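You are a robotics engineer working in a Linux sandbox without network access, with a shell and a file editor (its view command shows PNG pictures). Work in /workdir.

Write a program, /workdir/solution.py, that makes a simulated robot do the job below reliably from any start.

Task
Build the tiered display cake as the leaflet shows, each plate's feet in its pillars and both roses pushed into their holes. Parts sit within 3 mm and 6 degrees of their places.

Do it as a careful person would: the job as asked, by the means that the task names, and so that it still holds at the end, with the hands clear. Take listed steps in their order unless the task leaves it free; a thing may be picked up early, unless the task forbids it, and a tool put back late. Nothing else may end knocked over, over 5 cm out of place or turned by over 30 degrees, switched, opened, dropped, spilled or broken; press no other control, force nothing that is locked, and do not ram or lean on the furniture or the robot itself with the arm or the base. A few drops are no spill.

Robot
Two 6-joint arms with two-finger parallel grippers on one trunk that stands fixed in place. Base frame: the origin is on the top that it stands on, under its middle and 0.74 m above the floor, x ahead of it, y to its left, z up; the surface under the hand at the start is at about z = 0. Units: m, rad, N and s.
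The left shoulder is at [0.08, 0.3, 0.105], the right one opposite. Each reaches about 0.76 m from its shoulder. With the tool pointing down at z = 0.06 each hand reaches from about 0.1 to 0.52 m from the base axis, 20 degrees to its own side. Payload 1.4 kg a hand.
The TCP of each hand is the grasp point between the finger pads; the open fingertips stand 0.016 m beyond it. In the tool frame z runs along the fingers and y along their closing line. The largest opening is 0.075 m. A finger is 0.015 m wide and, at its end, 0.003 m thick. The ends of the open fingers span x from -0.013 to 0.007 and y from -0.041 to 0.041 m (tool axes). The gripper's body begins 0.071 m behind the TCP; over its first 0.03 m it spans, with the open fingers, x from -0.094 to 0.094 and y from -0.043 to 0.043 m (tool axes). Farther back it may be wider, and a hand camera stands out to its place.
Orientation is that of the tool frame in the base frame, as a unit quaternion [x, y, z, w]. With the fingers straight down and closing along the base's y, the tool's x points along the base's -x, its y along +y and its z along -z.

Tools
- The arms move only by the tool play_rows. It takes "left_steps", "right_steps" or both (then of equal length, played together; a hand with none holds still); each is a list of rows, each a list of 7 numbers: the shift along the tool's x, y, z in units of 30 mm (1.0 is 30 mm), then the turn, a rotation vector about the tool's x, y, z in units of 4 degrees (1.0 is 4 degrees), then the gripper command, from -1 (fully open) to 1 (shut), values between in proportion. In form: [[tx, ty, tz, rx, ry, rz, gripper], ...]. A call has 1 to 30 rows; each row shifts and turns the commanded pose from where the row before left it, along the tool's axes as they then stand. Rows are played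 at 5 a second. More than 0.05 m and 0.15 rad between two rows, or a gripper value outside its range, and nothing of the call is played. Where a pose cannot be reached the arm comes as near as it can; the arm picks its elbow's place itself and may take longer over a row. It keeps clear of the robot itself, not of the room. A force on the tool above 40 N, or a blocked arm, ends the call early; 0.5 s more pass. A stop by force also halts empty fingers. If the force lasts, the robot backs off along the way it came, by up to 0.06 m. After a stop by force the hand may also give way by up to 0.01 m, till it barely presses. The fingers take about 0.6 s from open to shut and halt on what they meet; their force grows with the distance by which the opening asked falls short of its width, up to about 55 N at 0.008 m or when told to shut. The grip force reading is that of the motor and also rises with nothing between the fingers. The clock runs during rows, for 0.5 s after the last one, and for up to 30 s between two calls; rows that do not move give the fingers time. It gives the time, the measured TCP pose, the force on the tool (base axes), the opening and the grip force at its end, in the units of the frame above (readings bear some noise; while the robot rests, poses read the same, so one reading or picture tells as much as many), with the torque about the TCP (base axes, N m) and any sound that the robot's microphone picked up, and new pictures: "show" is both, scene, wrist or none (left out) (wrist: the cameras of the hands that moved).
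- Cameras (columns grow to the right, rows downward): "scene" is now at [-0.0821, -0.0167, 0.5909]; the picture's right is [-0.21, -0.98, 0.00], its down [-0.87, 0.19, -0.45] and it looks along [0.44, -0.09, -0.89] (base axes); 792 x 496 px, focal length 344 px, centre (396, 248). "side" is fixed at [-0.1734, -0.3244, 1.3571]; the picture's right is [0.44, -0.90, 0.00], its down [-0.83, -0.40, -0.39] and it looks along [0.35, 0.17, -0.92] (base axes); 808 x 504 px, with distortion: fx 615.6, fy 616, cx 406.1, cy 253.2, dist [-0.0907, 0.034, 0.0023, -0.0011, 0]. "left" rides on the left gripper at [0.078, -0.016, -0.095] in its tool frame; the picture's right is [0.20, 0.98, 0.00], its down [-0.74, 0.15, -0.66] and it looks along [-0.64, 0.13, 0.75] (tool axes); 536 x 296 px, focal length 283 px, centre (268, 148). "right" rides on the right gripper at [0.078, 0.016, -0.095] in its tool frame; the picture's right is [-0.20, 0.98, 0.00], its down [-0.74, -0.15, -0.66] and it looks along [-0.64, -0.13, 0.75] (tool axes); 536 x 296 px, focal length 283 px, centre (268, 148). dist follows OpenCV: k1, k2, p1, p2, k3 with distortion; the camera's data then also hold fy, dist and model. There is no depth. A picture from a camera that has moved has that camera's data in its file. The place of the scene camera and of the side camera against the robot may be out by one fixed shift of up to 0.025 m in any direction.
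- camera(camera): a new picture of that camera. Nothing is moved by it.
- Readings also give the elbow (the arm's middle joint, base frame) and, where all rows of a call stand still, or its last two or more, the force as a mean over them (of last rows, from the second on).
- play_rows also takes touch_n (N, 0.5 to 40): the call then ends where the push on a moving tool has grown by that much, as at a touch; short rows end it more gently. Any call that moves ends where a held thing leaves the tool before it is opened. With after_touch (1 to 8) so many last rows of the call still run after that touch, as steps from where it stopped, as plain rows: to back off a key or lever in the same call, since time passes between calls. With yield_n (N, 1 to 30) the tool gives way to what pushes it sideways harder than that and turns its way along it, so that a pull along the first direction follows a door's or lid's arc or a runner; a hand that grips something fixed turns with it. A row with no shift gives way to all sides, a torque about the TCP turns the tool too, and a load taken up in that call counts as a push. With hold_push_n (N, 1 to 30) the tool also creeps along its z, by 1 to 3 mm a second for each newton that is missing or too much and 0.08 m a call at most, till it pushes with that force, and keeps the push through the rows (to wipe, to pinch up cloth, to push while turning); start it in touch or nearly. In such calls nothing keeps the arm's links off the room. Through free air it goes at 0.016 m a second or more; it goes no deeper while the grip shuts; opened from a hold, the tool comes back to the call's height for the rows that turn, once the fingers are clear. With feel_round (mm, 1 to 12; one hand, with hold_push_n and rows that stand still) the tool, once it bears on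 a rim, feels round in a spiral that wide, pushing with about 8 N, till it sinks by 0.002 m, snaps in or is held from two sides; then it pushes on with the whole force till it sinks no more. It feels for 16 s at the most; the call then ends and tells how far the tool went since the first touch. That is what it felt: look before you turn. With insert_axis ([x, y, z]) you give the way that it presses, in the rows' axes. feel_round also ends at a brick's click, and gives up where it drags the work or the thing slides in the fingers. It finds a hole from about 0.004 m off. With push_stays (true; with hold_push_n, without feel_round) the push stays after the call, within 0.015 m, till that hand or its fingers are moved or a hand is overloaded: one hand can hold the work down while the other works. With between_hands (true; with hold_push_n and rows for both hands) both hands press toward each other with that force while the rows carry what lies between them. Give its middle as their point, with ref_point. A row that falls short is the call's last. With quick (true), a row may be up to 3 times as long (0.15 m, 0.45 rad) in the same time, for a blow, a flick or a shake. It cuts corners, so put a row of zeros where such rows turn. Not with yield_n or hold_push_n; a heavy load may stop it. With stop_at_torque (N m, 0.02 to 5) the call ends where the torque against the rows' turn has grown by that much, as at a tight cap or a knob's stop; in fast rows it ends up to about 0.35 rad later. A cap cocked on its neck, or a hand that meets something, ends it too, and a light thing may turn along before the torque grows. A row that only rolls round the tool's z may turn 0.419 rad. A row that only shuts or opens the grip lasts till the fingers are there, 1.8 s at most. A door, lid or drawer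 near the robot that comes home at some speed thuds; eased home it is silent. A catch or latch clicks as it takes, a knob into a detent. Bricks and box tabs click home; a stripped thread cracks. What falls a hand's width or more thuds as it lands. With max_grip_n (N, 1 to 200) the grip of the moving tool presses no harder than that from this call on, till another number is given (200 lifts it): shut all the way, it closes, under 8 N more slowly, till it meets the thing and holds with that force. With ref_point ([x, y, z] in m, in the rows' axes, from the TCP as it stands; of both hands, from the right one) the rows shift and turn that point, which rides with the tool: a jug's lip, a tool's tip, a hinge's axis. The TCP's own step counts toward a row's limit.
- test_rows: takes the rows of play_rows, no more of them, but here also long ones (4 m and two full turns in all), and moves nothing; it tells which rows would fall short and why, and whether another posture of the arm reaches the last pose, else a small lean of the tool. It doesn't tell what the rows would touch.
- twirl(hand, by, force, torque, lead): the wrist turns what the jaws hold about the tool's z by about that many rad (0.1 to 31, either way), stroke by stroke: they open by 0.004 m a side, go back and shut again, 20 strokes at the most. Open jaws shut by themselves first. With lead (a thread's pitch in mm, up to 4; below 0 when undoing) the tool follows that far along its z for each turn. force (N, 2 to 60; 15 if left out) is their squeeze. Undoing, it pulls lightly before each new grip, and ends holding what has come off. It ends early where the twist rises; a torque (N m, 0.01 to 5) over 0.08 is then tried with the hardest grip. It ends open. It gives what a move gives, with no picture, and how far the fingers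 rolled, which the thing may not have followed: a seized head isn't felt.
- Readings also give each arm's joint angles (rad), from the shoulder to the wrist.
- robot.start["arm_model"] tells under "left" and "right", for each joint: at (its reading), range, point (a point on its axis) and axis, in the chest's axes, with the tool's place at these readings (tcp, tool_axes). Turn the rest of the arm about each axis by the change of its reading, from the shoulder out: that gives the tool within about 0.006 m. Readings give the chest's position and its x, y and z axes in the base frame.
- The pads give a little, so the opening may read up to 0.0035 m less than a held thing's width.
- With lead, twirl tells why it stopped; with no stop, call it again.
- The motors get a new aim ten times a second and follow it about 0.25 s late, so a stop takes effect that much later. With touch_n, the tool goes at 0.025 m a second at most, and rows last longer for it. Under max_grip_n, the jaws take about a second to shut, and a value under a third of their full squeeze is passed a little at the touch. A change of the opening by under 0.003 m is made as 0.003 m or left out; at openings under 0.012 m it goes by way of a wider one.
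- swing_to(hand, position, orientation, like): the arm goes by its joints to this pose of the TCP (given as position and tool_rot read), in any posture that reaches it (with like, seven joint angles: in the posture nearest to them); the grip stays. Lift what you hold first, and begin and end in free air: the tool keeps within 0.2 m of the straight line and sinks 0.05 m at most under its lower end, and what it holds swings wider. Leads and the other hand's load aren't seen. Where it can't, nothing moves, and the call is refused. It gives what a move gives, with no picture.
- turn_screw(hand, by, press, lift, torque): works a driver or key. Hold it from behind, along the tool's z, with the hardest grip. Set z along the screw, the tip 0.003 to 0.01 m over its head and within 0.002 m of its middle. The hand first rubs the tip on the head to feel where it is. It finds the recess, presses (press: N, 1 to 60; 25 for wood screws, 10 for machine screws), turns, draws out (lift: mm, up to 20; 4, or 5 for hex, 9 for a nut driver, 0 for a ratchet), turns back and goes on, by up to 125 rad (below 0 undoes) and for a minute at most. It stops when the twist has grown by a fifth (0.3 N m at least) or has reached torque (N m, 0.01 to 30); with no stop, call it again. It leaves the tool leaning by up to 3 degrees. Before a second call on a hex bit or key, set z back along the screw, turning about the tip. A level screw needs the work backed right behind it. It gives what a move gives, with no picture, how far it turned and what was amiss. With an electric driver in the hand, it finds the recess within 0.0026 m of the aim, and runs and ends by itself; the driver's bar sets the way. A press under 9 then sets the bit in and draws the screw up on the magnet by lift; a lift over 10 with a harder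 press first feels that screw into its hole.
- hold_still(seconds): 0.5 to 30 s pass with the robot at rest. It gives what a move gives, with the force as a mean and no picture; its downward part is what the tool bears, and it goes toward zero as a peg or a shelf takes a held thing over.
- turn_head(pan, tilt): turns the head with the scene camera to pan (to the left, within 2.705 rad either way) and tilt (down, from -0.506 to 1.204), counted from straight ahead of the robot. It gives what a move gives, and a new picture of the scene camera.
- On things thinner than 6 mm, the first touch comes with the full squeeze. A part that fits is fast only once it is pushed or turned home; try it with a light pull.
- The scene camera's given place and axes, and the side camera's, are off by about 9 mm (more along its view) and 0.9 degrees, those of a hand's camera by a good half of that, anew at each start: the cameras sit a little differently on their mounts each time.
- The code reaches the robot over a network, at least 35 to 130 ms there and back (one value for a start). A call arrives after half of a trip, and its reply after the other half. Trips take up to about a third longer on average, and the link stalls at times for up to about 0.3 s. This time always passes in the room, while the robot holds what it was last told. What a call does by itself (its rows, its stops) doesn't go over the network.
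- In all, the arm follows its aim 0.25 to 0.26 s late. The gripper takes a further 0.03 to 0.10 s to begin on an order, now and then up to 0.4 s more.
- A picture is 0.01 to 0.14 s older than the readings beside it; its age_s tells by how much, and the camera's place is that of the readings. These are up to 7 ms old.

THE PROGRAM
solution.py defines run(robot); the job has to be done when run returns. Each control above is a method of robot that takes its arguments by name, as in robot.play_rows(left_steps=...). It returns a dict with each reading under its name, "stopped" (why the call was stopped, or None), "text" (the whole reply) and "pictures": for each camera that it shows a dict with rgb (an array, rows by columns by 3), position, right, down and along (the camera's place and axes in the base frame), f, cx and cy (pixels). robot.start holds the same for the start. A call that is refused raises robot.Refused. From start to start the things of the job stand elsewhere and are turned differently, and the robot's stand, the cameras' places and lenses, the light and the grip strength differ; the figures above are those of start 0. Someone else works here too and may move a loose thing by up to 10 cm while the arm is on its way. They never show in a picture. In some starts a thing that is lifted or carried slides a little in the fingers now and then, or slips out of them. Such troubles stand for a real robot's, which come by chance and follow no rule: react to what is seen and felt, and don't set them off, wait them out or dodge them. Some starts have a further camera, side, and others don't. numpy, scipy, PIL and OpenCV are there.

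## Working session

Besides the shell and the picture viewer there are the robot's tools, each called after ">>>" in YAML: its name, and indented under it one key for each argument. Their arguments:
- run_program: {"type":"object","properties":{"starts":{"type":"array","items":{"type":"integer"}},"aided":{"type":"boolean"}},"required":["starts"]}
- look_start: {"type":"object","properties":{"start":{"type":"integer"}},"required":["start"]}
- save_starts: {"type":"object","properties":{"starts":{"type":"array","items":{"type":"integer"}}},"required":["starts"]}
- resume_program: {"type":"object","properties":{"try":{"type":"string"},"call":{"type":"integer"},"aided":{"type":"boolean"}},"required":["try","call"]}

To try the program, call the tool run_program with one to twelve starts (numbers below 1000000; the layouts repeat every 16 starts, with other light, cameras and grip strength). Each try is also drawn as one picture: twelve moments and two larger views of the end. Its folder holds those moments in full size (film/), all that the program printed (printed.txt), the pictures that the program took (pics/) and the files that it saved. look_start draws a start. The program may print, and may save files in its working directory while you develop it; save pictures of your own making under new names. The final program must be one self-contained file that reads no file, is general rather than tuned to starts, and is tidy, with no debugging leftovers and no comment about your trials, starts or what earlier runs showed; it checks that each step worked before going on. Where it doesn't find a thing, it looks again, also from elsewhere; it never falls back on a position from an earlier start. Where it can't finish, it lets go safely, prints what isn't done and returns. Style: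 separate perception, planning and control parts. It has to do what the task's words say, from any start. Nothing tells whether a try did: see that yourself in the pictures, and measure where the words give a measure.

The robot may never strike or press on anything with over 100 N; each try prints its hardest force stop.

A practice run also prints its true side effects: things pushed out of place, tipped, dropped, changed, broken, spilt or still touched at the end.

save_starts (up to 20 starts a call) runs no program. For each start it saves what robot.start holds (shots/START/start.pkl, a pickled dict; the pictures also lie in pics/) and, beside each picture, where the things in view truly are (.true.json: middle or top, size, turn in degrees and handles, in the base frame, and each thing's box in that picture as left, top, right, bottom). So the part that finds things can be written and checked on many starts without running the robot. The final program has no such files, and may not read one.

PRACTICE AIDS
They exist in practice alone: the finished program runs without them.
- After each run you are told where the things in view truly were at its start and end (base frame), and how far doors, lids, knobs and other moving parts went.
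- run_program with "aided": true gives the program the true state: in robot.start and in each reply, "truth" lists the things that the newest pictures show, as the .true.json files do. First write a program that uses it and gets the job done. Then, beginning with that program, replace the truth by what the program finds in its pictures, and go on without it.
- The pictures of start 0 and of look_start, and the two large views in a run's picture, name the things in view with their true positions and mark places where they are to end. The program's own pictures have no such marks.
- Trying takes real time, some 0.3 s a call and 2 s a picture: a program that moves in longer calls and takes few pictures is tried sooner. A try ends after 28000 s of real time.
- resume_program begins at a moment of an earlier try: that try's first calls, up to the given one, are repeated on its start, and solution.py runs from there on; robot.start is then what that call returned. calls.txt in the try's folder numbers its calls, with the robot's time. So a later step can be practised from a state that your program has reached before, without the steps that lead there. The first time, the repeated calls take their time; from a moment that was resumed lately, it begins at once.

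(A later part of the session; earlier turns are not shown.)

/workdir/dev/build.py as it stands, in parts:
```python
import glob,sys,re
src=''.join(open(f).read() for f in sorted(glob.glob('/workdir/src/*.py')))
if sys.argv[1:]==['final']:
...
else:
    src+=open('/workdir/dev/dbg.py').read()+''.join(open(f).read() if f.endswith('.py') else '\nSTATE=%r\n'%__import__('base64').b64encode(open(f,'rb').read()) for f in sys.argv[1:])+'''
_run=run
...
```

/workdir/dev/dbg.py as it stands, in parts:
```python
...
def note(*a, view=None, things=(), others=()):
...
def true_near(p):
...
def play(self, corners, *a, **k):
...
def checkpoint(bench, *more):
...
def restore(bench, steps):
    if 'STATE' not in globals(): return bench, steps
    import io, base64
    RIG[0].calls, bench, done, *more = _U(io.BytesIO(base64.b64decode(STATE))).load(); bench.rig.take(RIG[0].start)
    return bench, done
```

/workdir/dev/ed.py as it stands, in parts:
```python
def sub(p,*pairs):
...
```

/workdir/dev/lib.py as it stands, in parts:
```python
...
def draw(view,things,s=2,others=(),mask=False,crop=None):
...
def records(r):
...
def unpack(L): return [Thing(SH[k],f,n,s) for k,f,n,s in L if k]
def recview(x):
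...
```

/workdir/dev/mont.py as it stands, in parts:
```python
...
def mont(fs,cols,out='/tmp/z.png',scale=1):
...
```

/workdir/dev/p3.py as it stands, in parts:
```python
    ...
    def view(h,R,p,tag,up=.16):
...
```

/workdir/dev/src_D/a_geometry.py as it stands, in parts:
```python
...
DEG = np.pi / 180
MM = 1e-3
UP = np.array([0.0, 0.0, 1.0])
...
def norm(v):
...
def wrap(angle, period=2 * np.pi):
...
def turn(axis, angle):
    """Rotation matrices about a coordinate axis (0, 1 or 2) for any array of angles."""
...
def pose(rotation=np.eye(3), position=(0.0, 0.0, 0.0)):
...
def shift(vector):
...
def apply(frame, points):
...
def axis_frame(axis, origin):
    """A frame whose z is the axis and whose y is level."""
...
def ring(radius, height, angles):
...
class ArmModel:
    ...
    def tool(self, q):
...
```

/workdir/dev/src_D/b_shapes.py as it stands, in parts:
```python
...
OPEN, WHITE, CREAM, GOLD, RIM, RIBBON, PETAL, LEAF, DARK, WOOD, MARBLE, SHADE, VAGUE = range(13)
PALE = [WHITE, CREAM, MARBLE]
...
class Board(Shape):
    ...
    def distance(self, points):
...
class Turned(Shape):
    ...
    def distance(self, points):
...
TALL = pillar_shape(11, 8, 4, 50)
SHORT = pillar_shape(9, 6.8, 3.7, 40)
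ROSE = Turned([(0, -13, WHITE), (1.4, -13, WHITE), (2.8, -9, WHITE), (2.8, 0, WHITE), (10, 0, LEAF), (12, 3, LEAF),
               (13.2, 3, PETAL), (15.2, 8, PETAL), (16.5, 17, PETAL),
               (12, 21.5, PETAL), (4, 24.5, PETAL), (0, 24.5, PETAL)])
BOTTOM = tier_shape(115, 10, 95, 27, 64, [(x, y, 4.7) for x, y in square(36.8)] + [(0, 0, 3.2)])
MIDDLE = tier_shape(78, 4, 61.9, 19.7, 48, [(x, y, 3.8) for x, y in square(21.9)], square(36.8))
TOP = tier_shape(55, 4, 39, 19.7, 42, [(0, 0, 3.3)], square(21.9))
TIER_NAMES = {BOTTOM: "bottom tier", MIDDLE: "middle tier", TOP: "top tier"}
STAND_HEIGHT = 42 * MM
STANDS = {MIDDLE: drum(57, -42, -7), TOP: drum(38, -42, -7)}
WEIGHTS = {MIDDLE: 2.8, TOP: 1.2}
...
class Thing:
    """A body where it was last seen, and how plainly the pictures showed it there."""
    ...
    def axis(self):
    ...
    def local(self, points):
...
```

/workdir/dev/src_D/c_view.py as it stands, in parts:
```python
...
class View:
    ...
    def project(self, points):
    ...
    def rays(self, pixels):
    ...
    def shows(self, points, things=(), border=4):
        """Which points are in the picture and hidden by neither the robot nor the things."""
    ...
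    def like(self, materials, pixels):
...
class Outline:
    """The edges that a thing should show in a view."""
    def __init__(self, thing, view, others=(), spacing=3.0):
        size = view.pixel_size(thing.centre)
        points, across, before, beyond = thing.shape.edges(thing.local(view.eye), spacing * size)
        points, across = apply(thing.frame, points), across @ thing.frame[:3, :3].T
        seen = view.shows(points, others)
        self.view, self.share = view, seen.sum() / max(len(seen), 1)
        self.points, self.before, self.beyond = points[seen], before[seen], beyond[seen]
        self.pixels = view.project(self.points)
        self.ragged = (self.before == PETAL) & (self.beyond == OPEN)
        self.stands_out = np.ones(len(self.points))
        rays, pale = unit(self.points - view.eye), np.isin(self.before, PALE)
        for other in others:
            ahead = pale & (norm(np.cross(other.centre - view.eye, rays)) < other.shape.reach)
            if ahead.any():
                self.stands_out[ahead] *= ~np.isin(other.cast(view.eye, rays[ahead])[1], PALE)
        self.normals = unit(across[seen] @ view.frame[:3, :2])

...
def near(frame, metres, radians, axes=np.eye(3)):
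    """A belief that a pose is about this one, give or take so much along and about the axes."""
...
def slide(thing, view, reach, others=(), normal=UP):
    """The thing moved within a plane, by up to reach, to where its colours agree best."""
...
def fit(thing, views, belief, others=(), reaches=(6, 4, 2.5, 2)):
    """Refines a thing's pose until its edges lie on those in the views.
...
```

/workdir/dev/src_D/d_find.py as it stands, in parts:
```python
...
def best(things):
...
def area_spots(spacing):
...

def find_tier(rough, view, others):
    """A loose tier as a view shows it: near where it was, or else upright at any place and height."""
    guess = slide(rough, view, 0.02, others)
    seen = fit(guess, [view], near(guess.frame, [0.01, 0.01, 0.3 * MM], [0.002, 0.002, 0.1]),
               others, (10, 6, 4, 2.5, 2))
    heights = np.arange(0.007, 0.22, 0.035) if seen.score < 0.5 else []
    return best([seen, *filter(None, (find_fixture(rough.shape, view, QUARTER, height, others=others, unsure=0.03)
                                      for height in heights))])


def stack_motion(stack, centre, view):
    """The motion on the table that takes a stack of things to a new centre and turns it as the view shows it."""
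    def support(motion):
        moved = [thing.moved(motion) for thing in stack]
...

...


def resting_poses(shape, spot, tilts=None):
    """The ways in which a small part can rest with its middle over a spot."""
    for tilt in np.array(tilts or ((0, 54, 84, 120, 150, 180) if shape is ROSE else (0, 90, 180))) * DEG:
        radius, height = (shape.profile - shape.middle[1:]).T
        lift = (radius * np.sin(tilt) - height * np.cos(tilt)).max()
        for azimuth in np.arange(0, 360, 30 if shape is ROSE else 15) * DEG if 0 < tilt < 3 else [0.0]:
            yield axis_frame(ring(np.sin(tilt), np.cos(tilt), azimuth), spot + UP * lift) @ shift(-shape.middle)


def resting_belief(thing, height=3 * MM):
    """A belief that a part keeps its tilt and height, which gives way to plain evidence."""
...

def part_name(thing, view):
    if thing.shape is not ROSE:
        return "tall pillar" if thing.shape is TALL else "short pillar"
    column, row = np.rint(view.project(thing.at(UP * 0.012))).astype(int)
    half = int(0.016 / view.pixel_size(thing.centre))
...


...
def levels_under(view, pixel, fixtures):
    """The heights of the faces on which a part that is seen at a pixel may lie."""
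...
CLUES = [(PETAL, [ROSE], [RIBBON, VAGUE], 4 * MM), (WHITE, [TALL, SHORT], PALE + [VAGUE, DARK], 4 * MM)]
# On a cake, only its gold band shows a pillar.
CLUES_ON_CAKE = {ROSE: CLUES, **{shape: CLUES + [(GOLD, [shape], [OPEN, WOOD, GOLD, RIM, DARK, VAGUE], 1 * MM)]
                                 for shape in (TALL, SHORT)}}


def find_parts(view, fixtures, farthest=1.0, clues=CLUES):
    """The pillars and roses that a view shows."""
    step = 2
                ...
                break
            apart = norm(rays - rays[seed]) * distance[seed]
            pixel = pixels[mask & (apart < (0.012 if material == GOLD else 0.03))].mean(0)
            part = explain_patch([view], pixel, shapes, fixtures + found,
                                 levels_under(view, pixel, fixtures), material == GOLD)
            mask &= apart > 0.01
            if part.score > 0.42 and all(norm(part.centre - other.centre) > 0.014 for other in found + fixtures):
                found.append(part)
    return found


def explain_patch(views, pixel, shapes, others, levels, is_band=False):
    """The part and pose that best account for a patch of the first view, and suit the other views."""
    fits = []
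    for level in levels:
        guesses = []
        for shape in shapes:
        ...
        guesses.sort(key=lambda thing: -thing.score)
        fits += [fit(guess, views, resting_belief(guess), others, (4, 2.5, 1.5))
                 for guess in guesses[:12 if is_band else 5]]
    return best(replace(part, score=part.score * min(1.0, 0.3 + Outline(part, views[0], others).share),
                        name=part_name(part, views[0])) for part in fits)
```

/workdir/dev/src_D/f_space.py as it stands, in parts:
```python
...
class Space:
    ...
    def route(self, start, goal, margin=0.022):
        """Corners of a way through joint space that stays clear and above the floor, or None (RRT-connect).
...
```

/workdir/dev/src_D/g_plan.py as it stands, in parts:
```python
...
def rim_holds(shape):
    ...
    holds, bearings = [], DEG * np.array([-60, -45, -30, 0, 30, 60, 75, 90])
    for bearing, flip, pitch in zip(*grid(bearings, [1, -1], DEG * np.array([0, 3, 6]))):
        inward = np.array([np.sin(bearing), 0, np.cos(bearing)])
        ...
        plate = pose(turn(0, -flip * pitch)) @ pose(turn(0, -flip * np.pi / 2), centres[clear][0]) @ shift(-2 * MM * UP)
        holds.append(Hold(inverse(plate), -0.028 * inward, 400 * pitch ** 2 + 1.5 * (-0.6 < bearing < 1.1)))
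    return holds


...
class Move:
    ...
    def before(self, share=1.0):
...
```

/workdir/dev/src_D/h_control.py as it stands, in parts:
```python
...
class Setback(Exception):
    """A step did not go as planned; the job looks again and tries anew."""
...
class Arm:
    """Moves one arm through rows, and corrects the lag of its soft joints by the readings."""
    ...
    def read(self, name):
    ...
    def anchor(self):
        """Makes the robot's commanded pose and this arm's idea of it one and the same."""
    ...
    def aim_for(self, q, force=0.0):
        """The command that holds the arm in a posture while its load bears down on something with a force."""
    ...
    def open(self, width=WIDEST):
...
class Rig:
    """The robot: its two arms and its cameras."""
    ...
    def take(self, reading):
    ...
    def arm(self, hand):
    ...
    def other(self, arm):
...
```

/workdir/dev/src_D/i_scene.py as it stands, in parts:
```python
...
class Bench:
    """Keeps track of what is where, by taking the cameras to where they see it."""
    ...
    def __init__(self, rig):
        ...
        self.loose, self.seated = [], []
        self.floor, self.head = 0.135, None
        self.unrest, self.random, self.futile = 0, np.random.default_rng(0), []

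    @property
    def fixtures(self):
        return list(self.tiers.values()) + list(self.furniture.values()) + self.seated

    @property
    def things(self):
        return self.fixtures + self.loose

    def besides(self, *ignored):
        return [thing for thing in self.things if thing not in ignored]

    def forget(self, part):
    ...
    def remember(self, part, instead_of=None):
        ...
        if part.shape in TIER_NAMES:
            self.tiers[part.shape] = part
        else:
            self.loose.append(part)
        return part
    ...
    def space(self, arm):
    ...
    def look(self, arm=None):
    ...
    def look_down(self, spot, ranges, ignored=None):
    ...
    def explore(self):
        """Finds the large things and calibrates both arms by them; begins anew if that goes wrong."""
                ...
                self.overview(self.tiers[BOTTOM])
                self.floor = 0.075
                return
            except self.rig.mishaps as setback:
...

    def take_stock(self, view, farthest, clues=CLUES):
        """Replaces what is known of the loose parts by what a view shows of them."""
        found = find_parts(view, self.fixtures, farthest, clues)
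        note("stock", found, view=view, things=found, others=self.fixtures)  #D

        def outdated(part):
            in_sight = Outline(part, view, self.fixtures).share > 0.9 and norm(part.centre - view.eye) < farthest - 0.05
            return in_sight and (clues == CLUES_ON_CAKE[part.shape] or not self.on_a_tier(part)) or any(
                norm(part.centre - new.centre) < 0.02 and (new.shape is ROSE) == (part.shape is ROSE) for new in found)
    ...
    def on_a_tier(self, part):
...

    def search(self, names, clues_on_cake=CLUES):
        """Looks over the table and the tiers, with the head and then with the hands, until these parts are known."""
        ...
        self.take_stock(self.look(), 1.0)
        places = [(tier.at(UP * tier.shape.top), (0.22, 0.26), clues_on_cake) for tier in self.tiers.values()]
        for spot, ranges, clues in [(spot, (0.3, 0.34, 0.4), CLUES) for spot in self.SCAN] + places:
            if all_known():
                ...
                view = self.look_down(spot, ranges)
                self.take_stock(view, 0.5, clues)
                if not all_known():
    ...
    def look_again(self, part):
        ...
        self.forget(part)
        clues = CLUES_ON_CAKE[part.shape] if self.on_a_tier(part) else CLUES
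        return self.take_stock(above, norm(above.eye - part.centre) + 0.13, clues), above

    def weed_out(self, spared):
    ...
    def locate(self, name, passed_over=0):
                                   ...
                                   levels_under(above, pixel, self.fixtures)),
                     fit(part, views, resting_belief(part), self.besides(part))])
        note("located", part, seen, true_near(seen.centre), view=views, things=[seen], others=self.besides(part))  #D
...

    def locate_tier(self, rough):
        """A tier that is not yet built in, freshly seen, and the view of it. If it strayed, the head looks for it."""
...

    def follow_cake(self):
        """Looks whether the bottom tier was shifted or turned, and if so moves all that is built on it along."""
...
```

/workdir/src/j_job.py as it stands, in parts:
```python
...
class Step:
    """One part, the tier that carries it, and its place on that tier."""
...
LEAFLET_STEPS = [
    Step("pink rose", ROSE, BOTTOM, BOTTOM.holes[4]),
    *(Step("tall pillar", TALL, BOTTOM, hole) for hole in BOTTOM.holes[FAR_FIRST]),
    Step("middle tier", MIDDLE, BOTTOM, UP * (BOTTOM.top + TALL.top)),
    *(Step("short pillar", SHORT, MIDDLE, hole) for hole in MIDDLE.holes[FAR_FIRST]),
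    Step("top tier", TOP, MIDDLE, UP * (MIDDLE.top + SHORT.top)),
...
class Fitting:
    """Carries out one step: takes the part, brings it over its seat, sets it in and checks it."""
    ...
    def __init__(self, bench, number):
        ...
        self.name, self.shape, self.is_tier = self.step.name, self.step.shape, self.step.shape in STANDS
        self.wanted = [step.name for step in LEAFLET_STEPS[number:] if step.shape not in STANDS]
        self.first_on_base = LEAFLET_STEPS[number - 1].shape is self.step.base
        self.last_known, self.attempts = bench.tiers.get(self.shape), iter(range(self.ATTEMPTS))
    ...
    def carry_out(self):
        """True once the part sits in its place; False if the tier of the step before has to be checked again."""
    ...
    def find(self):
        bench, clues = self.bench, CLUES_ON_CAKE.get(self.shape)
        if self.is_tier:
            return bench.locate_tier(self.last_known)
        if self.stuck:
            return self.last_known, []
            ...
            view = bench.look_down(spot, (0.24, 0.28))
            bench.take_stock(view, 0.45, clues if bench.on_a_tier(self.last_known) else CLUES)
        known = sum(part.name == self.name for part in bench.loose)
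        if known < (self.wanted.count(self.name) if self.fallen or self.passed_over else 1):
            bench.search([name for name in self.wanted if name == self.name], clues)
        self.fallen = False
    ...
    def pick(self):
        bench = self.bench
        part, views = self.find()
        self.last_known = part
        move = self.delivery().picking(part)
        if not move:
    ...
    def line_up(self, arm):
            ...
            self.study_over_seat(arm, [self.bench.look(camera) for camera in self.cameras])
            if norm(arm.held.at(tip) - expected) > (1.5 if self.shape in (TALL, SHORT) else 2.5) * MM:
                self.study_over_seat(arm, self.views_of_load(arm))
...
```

```bash
cd /workdir && cat > /tmp/e14.py <<'E'
exec(open('/workdir/dev/ed.py').read())
sub('src/c_view.py',
('''        points, across = apply(thing.frame, points), across @ thing.frame[:3, :3].T
''','''        if thing.axis[2] < 0.5:
            before[before == SHADE] = beyond[beyond == SHADE] = GOLD
        points, across = apply(thing.frame, points), across @ thing.frame[:3, :3].T
'''))
sub('src/d_find.py',
('''def stack_motion(''','''def fit_tumbled(guess, views, others):
    """A tier's pose from a guess that may be well off in place, tilt and turn about its axis."""
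    rough = fit(guess, views, near(guess.frame, 0.02, 0.3), others, (14, 12, 10, 7, 4, 2.5))
    spun = (replace(rough, frame=rough.frame @ pose(turn(2, angle))) for angle in np.arange(-45, 45, 9) * DEG)
    return max([rough] + [fit(tier, views, near(tier.frame, 5 * MM, 0.1), others) for tier in spun],
               key=lambda tier: tier.support)


def find_tumbled(shape, view, others):
    """Searches a view for a tier that lies any way up, on the table or on something else."""
    spots = np.concatenate([area_spots(0.04) + height * UP for height in np.arange(0.025, 0.25, 0.05)])
    room = np.min([spots[:, 2]] + [other.shape.distance(other.local(spots)) for other in others], 0)
    alike = view.like(np.c_[[CREAM, GOLD, RIBBON]], view.project(spots)).max(0)
    spots = spots[(room > 0.01) & (room < shape.radius) & (alike > 0.5) & view.shows(spots, others)]
    upright = np.linspace(-1, 1, 40)
    frames = axis_frame(ring(np.sqrt(1 - upright ** 2), upright, 2.4 * np.arange(40)), spots[:, None])
    guesses = [slide(Thing(shape, frame @ shift(-shape.middle)), view, 0.025, others)
               for frame in frames.reshape(-1, 4, 4)]
    guesses.sort(key=lambda guess: -guess.score)
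    print(len(spots), [(g.centre, g.axis, round(g.score,2)) for g in guesses[:8]])  #D
    return max((fit_tumbled(guess, [view], others) for guess in guesses[:8]), key=lambda tier: tier.support,
               default=None)


def stack_motion('''))
E
python3 /tmp/e14.py; cat > /tmp/tum.py <<'E'
exec(open('/workdir/dev/lib.py').read())
ims=[]
for run,sh,ns in (('053_start89',TOP,(195,196,198,199)),('039_start44',MIDDLE,(98,99))):
    R=records(run)
    for n in ns:
        x=R[n]; v=recview(x); others=[t for t in unpack(x['others'] or R[96]['others']) if t.shape is not sh]
        t0=time.time(); t=find_tumbled(sh,v,others)
        print(run,n,'%.0fs'%(time.time()-t0),t and (t.centre,t.axis,t.score,t.support,Outline(t,v,others).share),[(k['centre'],k['tilt'],k['yaw']) for k in x['truth'] or [] if k['name'][:3]==('top' if sh is TOP else 'mid')],flush=True)
        ims.append(draw(v,[t] if t else [],1,others))
mont(ims,3)
E
python3 /tmp/tum.py 2>&1 | cut -c1-400
```

```text
56 [(array([ 0.594, -0.077,  0.175]), array([ 0.707, -0.703, -0.077]), np.float64(0.67)), (array([ 0.566, -0.083,  0.175]), array([0.296, 0.327, 0.897]), np.float64(0.64)), (array([ 0.292, -0.051,  0.075]), array([0.129, 0.757, 0.641]), np.float64(0.63)), (array([ 0.253, -0.071,  0.175]), array([-0.304, -0.847,  0.436]), np.float64(0.62)), (array([ 0.23 , -0.095,  0.175]), array([ 0.438, -0.679,  
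053_start89 195 10s (array([ 0.266, -0.051,  0.15 ]), array([ 0.097,  0.924, -0.369]), 0.27662025398134343, np.float64(19.499519113126883), np.float64(0.6816143497757847)) [([0.464, -0.244, 0.025], 180, 8.0)]
54 [(array([ 0.594, -0.074,  0.175]), array([ 0.707, -0.703, -0.077]), np.float64(0.67)), (array([ 0.571, -0.055,  0.175]), array([ 0.856, -0.395,  0.333]), np.float64(0.65)), (array([ 0.251, -0.07 ,  0.175]), array([-0.304, -0.847,  0.436]), np.float64(0.64)), (array([ 0.565, -0.093,  0.175]), array([0.296, 0.327, 0.897]), np.float64(0.61)), (array([ 0.259, -0.109,  0.175]), array([ 0.666, -0.054
053_start89 196 9s (array([ 0.268, -0.117,  0.174]), array([0.303, 0.289, 0.908]), 0.2987373852382647, np.float64(26.02904241669632), np.float64(0.9832402234636871)) [([0.464, -0.244, 0.025], 180, 8.0)]
55 [(array([ 0.594, -0.074,  0.175]), array([ 0.707, -0.703, -0.077]), np.float64(0.7)), (array([ 0.287, -0.053,  0.075]), array([0.129, 0.757, 0.641]), np.float64(0.64)), (array([ 0.32 , -0.055,  0.025]), array([0.296, 0.327, 0.897]), np.float64(0.63)), (array([ 0.324, -0.084,  0.075]), array([0.773, 0.407, 0.487]), np.float64(0.62)), (array([ 0.248, -0.068,  0.175]), array([-0.304, -0.847,  0.43
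053_start89 198 9s (array([ 0.277, -0.134,  0.145]), array([0.432, 0.272, 0.86 ]), 0.3989266354121828, np.float64(26.884076624515743), np.float64(0.6402439024390244)) [([0.464, -0.244, 0.025], 180, 8.0)]
49 [(array([ 0.27 , -0.332,  0.075]), array([-0.815,  0.214,  0.538]), np.float64(0.51)), (array([ 0.325, -0.099,  0.225]), array([-0.57 , -0.443,  0.692]), np.float64(0.48)), (array([ 0.258, -0.261,  0.125]), array([-0.815,  0.214,  0.538]), np.float64(0.47)), (array([ 0.324, -0.079,  0.225]), array([-0.914, -0.292,  0.282]), np.float64(0.46)), (array([ 0.422, -0.192,  0.075]), array([-0.815,  0.
053_start89 199 8s (array([ 0.338, -0.11 ,  0.187]), array([-0.908, -0.411,  0.084]), 0.3462127249833823, np.float64(22.172037923122204), np.float64(0.5096153846153846)) [([0.464, -0.244, 0.025], 180, 8.0)]
27 [(array([ 0.34 , -0.183,  0.075]), array([ 0.759,  0.277, -0.59 ]), np.float64(0.58)), (array([ 0.34 , -0.155,  0.125]), array([0.773, 0.407, 0.487]), np.float64(0.55)), (array([ 0.31 , -0.208,  0.125]), array([-0.233,  0.214, -0.949]), np.float64(0.54)), (array([ 0.362, -0.156,  0.075]), array([0.988, 0.134, 0.077]), np.float64(0.54)), (array([ 0.328, -0.203,  0.125]), array([ 0.759,  0.277, -
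039_start44 98 7s (array([ 0.312, -0.214,  0.173]), array([ 0.663,  0.186, -0.725]), 0.6582915963126685, np.float64(52.35403442020488), np.float64(0.5513513513513514)) [([0.309, -0.208, 0.121], 146, 139.0)]
27 [(array([ 0.34 , -0.183,  0.075]), array([ 0.759,  0.277, -0.59 ]), np.float64(0.61)), (array([ 0.34 , -0.152,  0.125]), array([0.773, 0.407, 0.487]), np.float64(0.56)), (array([ 0.36 , -0.161,  0.075]), array([0.988, 0.134, 0.077]), np.float64(0.55)), (array([ 0.328, -0.203,  0.125]), array([ 0.759,  0.277, -0.59 ]), np.float64(0.54)), (array([ 0.338, -0.162,  0.075]), array([0.296, 0.327, 0.8
039_start44 99 8s (array([ 0.312, -0.215,  0.174]), array([ 0.662,  0.188, -0.726]), 0.623874455260701, np.float64(50.70456671289499), np.float64(0.5645161290322581)) [([0.309, -0.208, 0.121], 146, 139.0)]
```

View /tmp/z.png

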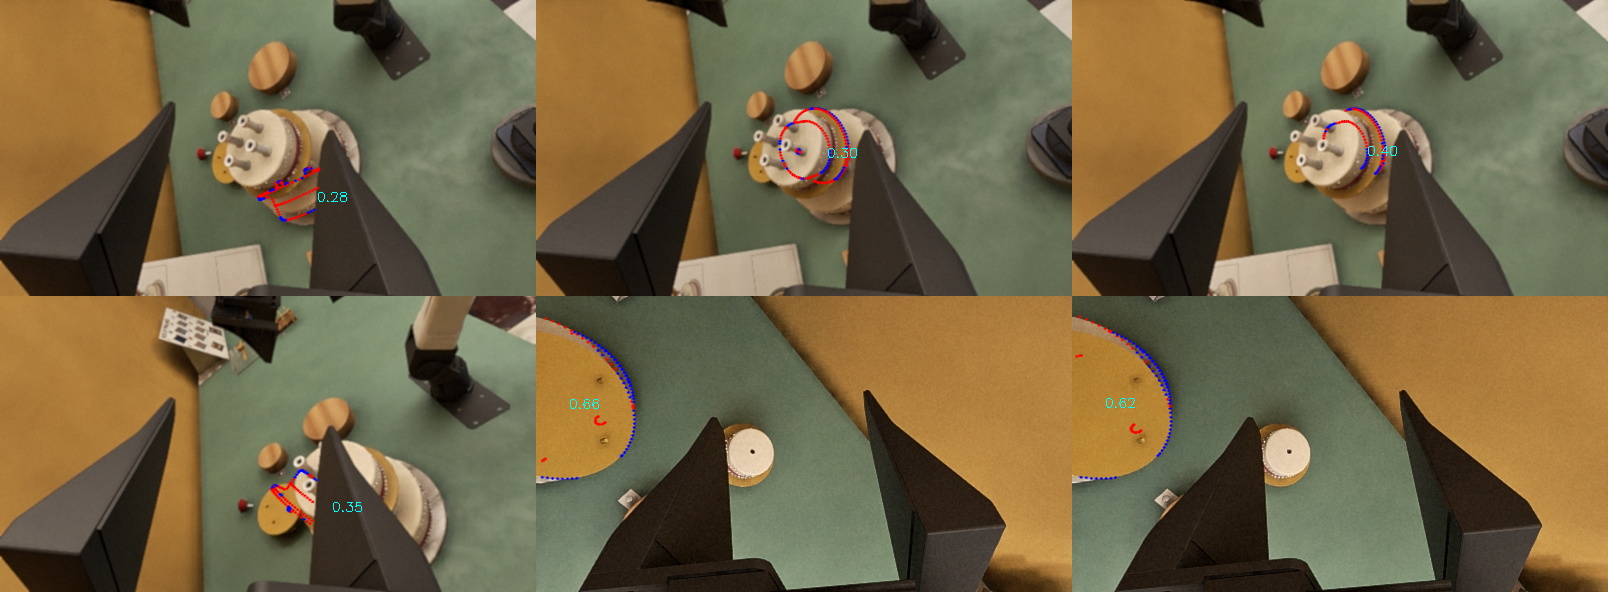

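```bash
cd /workdir && cp dev/src_D/d_find.py src/d_find.py && cat > /tmp/e15.py <<'E'
exec(open('/workdir/dev/ed.py').read())
s=open('src/d_find.py').read()
a=s.index('def find_tier('); b=s.index('def stack_motion(')
open('src/d_find.py','w').write(s[:a]+s[b:])
sub('src/d_find.py',
('''def resting_poses(shape, spot, tilts=None):
    """The ways in which a small part can rest with its middle over a spot."""
    for tilt in np.array(tilts or ((0, 54, 84, 120, 150, 180) if shape is ROSE else (0, 90, 180))) * DEG:
''','''def resting_poses(shape, spot, tilts=None):
    """The ways in which a part can rest with its middle over a spot."""
    for tilt in np.array(tilts or RESTING_TILTS[shape]) * DEG:
'''),
('30 if shape is ROSE else 15','15 if shape in PILLARS else 30'),
('''def part_name(thing, view):
    if thing.shape is not ROSE:
        return "tall pillar" if thing.shape is TALL else "short pillar"
''','''def fit_resting(guess, views, others, reaches):
    """The pose of a loose part. A fallen tier may lean on anything and be turned any way about its axis."""
    if guess.shape not in STANDS:
        return fit(guess, views, resting_belief(guess), others, reaches)
    rough = fit(guess, views, near(guess.frame, 0.02, 0.3), others, (14, 12, 10, 7, 4, 2.5))
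    spun = rough.frame @ pose(turn(2, np.arange(0, 90 if rough.score > 0.35 else 1, 9) * DEG))
    return best(fit(replace(rough, frame=frame), views, near(frame, 5 * MM, 0.1), others) for frame in spun)


def part_name(thing, view):
    if thing.shape is not ROSE:
        return {**TIER_NAMES, **PILLARS}[thing.shape]
'''),
('''CLUES_ON_CAKE = {ROSE: CLUES, **{shape: CLUES + [(GOLD, [shape], [OPEN, WOOD, GOLD, RIM, DARK, VAGUE], 1 * MM)]
                                 for shape in (TALL, SHORT)}}
''','''BAND_CLUES = {shape: [(GOLD, [shape], [OPEN, WOOD, GOLD, RIM, DARK, VAGUE], 1 * MM)] for shape in PILLARS}
TIER_CLUES = {shape: [(GOLD, [shape], [WOOD, GOLD, RIM, VAGUE], 12 * MM), (CREAM, [shape], PALE + [VAGUE], 9 * MM)]
              for shape in STANDS}
'''),
('''def find_parts(view, fixtures, farthest=1.0, clues=CLUES):
    """The pillars and roses that a view shows."""''','''def find_parts(view, fixtures, farthest, clues):
    """The loose parts that a view shows by these clues."""'''),
('''            apart = norm(rays - rays[seed]) * distance[seed]
            pixel = pixels[mask & (apart < (0.012 if material == GOLD else 0.03))].mean(0)
            part = explain_patch([view], pixel, shapes, fixtures + found,
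                                 levels_under(view, pixel, fixtures), material == GOLD)
            mask &= apart > 0.01
''','''            apart, is_band = norm(rays - rays[seed]) * distance[seed], material == GOLD and shapes[0] in PILLARS
            pixel = pixels[mask & (apart < (0.012 if is_band else 7.5 * thinnest))].mean(0)
            part = explain_patch([view], pixel, shapes, fixtures + found, levels_under(view, pixel, fixtures), is_band)
            mask &= apart > max(0.01, 2.5 * thinnest)
'''),
('''    for level in levels:
        guesses = []''','''    for level in np.arange(0, 0.21, 0.04) if shapes[0] in STANDS else levels:
        guesses = []'''),
('''        fits += [fit(guess, views, resting_belief(guess), others, (4, 2.5, 1.5))
                 for guess in guesses[:12 if is_band else 5]]
''','''        fits += [fit_resting(guess, views, others, (4, 2.5, 1.5)) for guess in guesses[:12 if is_band else 5]]
'''))
sub('src/b_shapes.py',
('''STAND_HEIGHT = 42 * MM
''','''PILLARS = {TALL: "tall pillar", SHORT: "short pillar"}
RESTING_TILTS = {ROSE: (0, 54, 84, 120, 150, 180), **dict.fromkeys(PILLARS, (0, 90, 180)),
                 **dict.fromkeys((MIDDLE, TOP), (0, 30, 60, 85, 110, 145, 180))}
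STAND_HEIGHT = 42 * MM
'''))
sub('src/i_scene.py',
('''    def take_stock(self, view, farthest, clues=CLUES):
        """Replaces what is known of the loose parts by what a view shows of them."""
        found = find_parts(view, self.fixtures, farthest, clues)
''','''    def take_stock(self, view, farthest, on_cake=None):
        """Replaces what is known of the loose parts by what a view shows. One shape is also sought on the tiers."""
        lost_tiers = [clue for shape, clues in TIER_CLUES.items() if shape not in self.tiers for clue in clues]
        found = find_parts(view, self.fixtures, farthest, lost_tiers + CLUES + BAND_CLUES.get(on_cake, []))
'''),
('(clues == CLUES_ON_CAKE[part.shape] or not self.on_a_tier(part))','(part.shape in (on_cake or ROSE, *STANDS) or not self.on_a_tier(part))'),
('def search(self, names, clues_on_cake=CLUES):','def search(self, names, on_cake=None):'),
('''(0.22, 0.26), clues_on_cake) for tier''','''(0.22, 0.26), on_cake) for tier'''),
('''for spot, ranges, clues in [(spot, (0.3, 0.34, 0.4), CLUES) for''','''for spot, ranges, sought in [(spot, (0.3, 0.34, 0.4), None) for'''),
('self.take_stock(view, 0.5, clues)','self.take_stock(view, 0.5, sought)'),
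('''        clues = CLUES_ON_CAKE[part.shape] if self.on_a_tier(part) else CLUES
        return self.take_stock(above, norm(above.eye - part.centre) + 0.13, clues), above
''','''        on_cake = part.shape if self.on_a_tier(part) else None
        return self.take_stock(above, norm(above.eye - part.centre) + 0.13, on_cake), above
'''),
('''                     fit(part, views, resting_belief(part), self.besides(part))])''','''                     fit_resting(part, views, self.besides(part), (6, 4, 2.5, 2))])'''))
s=open('src/i_scene.py').read()
a=s.index('    def locate_tier('); b=s.index('    def follow_cake(')
open('src/i_scene.py','w').write(s[:a]+'''    def locate_tier(self, tier):
        """A tier that is not yet built in, freshly seen, and the view of it."""
        view, others = self.look_down(tier.centre, (0.22, 0.26, 0.3)), self.besides(tier)
        guess = slide(tier, view, 0.02, others)
        seen = fit(guess, [view], near(guess.frame, [0.01, 0.01, 0.3 * MM], [0.002, 0.002, 0.1]),
                   others, (10, 6, 4, 2.5, 2))
        note("tier located", seen, true_near(seen.centre), view=view, things=[seen], others=others)  #D
        if seen.score < 0.5:
            self.futile.append((tier.centre, view.eye))
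            self.forget(tier)
            raise Setback("it is not where it was")
        self.remember(seen)
        self.take_stock(view, 0.4)
        return seen, [view]

'''+s[b:])
sub('src/j_job.py',
('''        bench, clues = self.bench, CLUES_ON_CAKE.get(self.shape)
        if self.is_tier:
            return bench.locate_tier(self.last_known)
''','''        bench = self.bench
        if self.shape in bench.tiers:
            return bench.locate_tier(bench.tiers[self.shape])
'''),
('clues if bench.on_a_tier(self.last_known) else CLUES','self.shape if bench.on_a_tier(self.last_known) else None'),
('if name == self.name], clues)','if name == self.name], self.shape)'),
('''        self.wanted = [step.name for step in LEAFLET_STEPS[number:] if step.shape not in STANDS]
''','''        self.wanted = [step.name for step in LEAFLET_STEPS[number:] if step.name == self.name]
'''),
('self.wanted.count(self.name) if','len(self.wanted) if'),
('[name for name in self.wanted if name == self.name]','self.wanted'))
import glob
for f in glob.glob('src/*.py'):
    s=open(f).read(); open(f,'w').write(s.replace('in (TALL, SHORT)','in PILLARS'))
E
python3 /tmp/e15.py; grep -n "CLUES_ON_CAKE\|find_tier(" src/*.py; sed -n '/    def solve/,/    def spheres/p' src/a_geometry.py
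```

```text
    def solve(self, tool):
        """Joint angles that put the tool at the given poses; NaN where out of reach."""
        wrist = inverse(self.base) @ tool @ inverse(self.TOOL)
        x, y, z = np.moveaxis(wrist[..., :3, 3], -1, 0)
        waist = np.arctan2(y, x)
        rest = turn(2, -waist) @ wrist[..., :3, :3]
        yaw = np.arcsin(np.clip(rest[..., 1, 0], -1, 1))
        pitch = np.arctan2(-rest[..., 2, 0], rest[..., 0, 0])
        rest = turn(2, -yaw) @ turn(1, -pitch) @ rest
        roll = np.arctan2(rest[..., 2, 1], rest[..., 1, 1])
        out = np.hypot(x, y) - self.SHOULDER[0] - self.LINK[0] * np.cos(pitch)
        high = z + self.LINK[0] * np.sin(pitch)
        a, b = norm(self.UPPER), norm(self.FORE)
        cosine = (out ** 2 + high ** 2 - a * a - b * b) / (2 * a * b)
        bend = np.arccos(np.where(np.abs(cosine) < 1, cosine, np.nan))
        shoulder = np.arctan2(out, high) - np.arctan2(b * np.sin(bend), a + b * np.cos(bend))
        elbow = bend + np.arctan2(self.FORE[2], self.FORE[0])
        return np.stack([waist, shoulder, elbow, wrap(pitch - shoulder - elbow + np.pi / 2), yaw, roll], -1)

    def motors(self, read_pose):
        return self.solve(self.skew @ read_pose)

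    def as_read(self, q):
        """The pose that the robot itself would give for a posture."""
        return inverse(self.skew) @ self.tool(q - self.offsets)

    def slack(self, q):
        """How far (rad) a posture is from the joints' limits, from singular ones and from those that proved blocked."""
        read = self.as_read(q)
        versions = np.array([q, q - self.offsets, self.solve(read)])
        room = np.minimum(np.minimum(versions - self.LOW, self.HIGH - versions).min(-1), versions[..., 2] - 0.5).min(0)
        wrist = (inverse(self.base) @ read @ inverse(self.TOOL))[..., :2, 3]
        room = np.minimum(room, 3 * ((wrist * ring(1, 0, q[..., 0])[..., :2]).sum(-1) - 0.085))
        for posture in self.shunned:
            room = np.minimum(room, 0.045 + 0.5 * norm(q - posture) ** 2)
        return np.nan_to_num(room, nan=-1.0)

    def torques(self, q, point, force):
        """The joint torques with which the tool exerts a force at a point."""
        waist, upper, fore, link, tool = self.frames(q)
        wrist = tool @ inverse(self.TOOL)
        joints = zip((waist, upper, fore, link, link @ shift(self.LINK), wrist), (2, 1, 1, 1, 2, 0))
        return np.stack([(np.cross(point - frame[..., :3, 3], force) * frame[..., :3, axis]).sum(-1)
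                         for frame, axis in joints], -1)

    def true_joints(self, motors):
        """Where the links are, given the motors' angles: they sag, and rest on one side of the gears' play."""
        weight = sum(self.torques(motors, apply(frame, np.array([centre]))[..., 0, :], -9.8 * mass * UP)
                     * (np.arange(6) < joints)
                     for frame, (centre, mass, joints) in zip(self.frames(motors)[1:], self.MASSES))
        sag = weight * np.repeat(self.softness[:2] * [0.0008, 0.004], 3)
        play = 0.0025 * self.softness[2] * np.tanh(weight / [1e3, 0.3, 0.3, 0.05, 0.05, 0.05])
        return motors + self.offsets + sag + play

    def fingertips(self, width):
        """The corners of the fingers that the hand's camera sees as their ends."""
        return np.array([(7.4 * MM, s * (width / 2 + 0.9 * MM) - 0.4 * MM * self.side, 11.3 * MM) for s in (1, -1)])

    def finger_centres(self, width):
        x, z, radius = self.FINGER.T
        return np.concatenate([np.c_[x, s * (width / 2 + radius), z] for s in (1, -1)])

    @staticmethod
    def hand_solids(width):
        """Both fingers and the gripper's body as planes (n, d), inside where n.p < d."""
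        half = width / 2
        fingers = [[(0, -s, 0, -half - 0.0008), (1, 0, 0, 0.008), (0, 0, 1, 0.0155), (0, 0, -1, 0.07),
                    (-1, 0, 0.9, 0.02), (0, s, 0.3, half + 0.008)] for s in (1, -1)]
        body = [(1, 0, 0, 0.012), (-1, 0, 0, 0.096), (0, 1, 0, 0.045), (0, -1, 0, 0.045),
                (0, 0, 1, -0.062), (0, 0, -1, 0.094)]
        return np.array(fingers + [body])

    def spheres(self, q, width):
```

```bash
cd /workdir && cat > /tmp/e16.py <<'E'
exec(open('/workdir/dev/ed.py').read())
sub('src/i_scene.py',
('''        self.floor, self.head = 0.135, None
''','''        self.explored, self.head = False, None
'''),
('''                self.floor = 0.075
''','''                self.explored = True
'''),
('''    def besides(self, *ignored):''','''    @property
    def lost_tiers(self):
        held = [arm.load.shape for arm in self.rig.arms if arm.load]
        return [shape for shape in STANDS if shape not in [*self.tiers, *held]]

    @property
    def floor(self):
        """The height above which the hands travel."""
        return 0.075 if self.explored and not self.lost_tiers else 0.135

    def besides(self, *ignored):'''),
('''            self.tiers[part.shape] = part
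''','''            self.tiers[part.shape] = part
            self.loose = [other for other in self.loose if other.shape is not part.shape]
'''),
('''        lost_tiers = [clue for shape, clues in TIER_CLUES.items() if shape not in self.tiers for clue in clues]
        found = find_parts(view, self.fixtures, farthest, lost_tiers + CLUES + BAND_CLUES.get(on_cake, []))
''','''        clues = [clue for shape in self.lost_tiers for clue in TIER_CLUES[shape]] + CLUES + BAND_CLUES.get(on_cake, [])
        found = find_parts(view, self.fixtures, farthest, clues)
'''))
s=open('src/i_scene.py').read()
a=s.index('    def locate_tier('); b=s.index('    def follow_cake(')
open('src/i_scene.py','w').write(s[:a]+'''    def locate_tier(self, tier):
        """A tier that is not yet built in, freshly seen, and the view of it."""
        others = self.besides(tier)
        for _ in range(3):
            view = self.look_down(tier.centre, (0.22, 0.26, 0.3))
            guess = slide(tier, view, 0.02, others)
            seen = fit(guess, [view], near(guess.frame, [0.01, 0.01, 0.3 * MM], [0.002, 0.002, 0.1]),
                       others, (10, 6, 4, 2.5, 2))
            note("tier located", seen, true_near(seen.centre), view=view, things=[seen], others=others)  #D
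            if seen.score >= 0.5:
                self.remember(seen)
                self.take_stock(view, 0.4)
                return seen, [view]
            self.futile.append((tier.centre, view.eye))
        self.forget(tier)
        raise Setback("it is not where it was")

'''+s[b:])
sub('src/g_plan.py',
('DEG * np.array([0, 3, 6])','DEG * np.array([-12, -6, 0, 3, 6])'),
('400 * pitch ** 2 + 1.5','min(400 * pitch ** 2, 7) + 1.5'))
sub('dev/dbg.py',("bench.rig.take(RIG[0].start)","bench.rig.take(RIG[0].start); bench.explored = True"))
E
python3 /tmp/e16.py; cat > dev/hack_tumble.py <<'E'

_travel = Arm.travel; _armed = []; _rng = np.random.default_rng()
def travel(self, space, goal, pace=0.03):
    if self.load and _armed and self.load.shape is _armed[0]:
        _armed.pop(0); way = [self.q] + space.route(self.q, goal)
        Q = np.concatenate([np.linspace(a, b, 2 + int(norm(a - b) / 0.03)) for a, b in zip(way, way[1:])])
        gone = np.cumsum(np.r_[0, norm(np.diff(self.model.tool(Q)[:, :3, 3], axis=0))])
        self.play(self.aim_for(Q[gone < _rng.uniform(0.05, 0.16)][1::2]), pace, rest=1)
        self.opening = 0.016; self.play([], rest=4); self.opening = 0.0; self.play([], rest=4)
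        note('HACK dropped', self.held); self.anchor()
        raise Setback('the held thing left the tool')
    _travel(self, space, goal, pace)
Arm.travel = travel
E
cat > dev/hack_only.py <<'E'

def run(robot):
    bench = Bench(Rig(robot)); bench.explore(); bench.search([s.name for s in LEAFLET_STEPS if s.shape not in STANDS])
    LEAFLET_STEPS[10] = Step("top tier", TOP, BOTTOM, UP * 0.202); Fitting.ATTEMPTS = 6
    def push_home(self, arm):
        bench.look(); note('HACK over seat', arm.held, np.degrees(wrap(np.arctan2(arm.held.frame[1, 0], arm.held.frame[0, 0]), np.pi / 2)), true_near(arm.held.centre))
        print('over seat', true_near(arm.held.centre)); raise KeyboardInterrupt
    Fitting.push_home = push_home
    n = 10 if _rng.random() < 0.5 else 5
    _armed.append(LEAFLET_STEPS[n].shape); checkpoint(bench, n, 'x')
    _find = Fitting.find
    def find(self):
        if self.fallen:
            bench.look(); print([(t['centre'], t['tilt']) for t in RIG[0].truth if t['name'][:3] == self.name[:3]]); checkpoint(bench, n, 'fallen', self.last_known)
        return _find(self)
    Fitting.find = find
    try: Fitting(bench, n).carry_out()
    except (KeyboardInterrupt, Setback) as e: print('end', e)
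E
python3 dev/build.py dev/hack_tumble.py dev/hack_only.py; python3 dev/names.py | grep -E "undefined|unused (globals|member)"
```

```text
2566 lines
undefined restore STATE
unused globals {'os', 'TRUTH'}
unused member persistent_id
unused member __getattr__
unused member persistent_load
```

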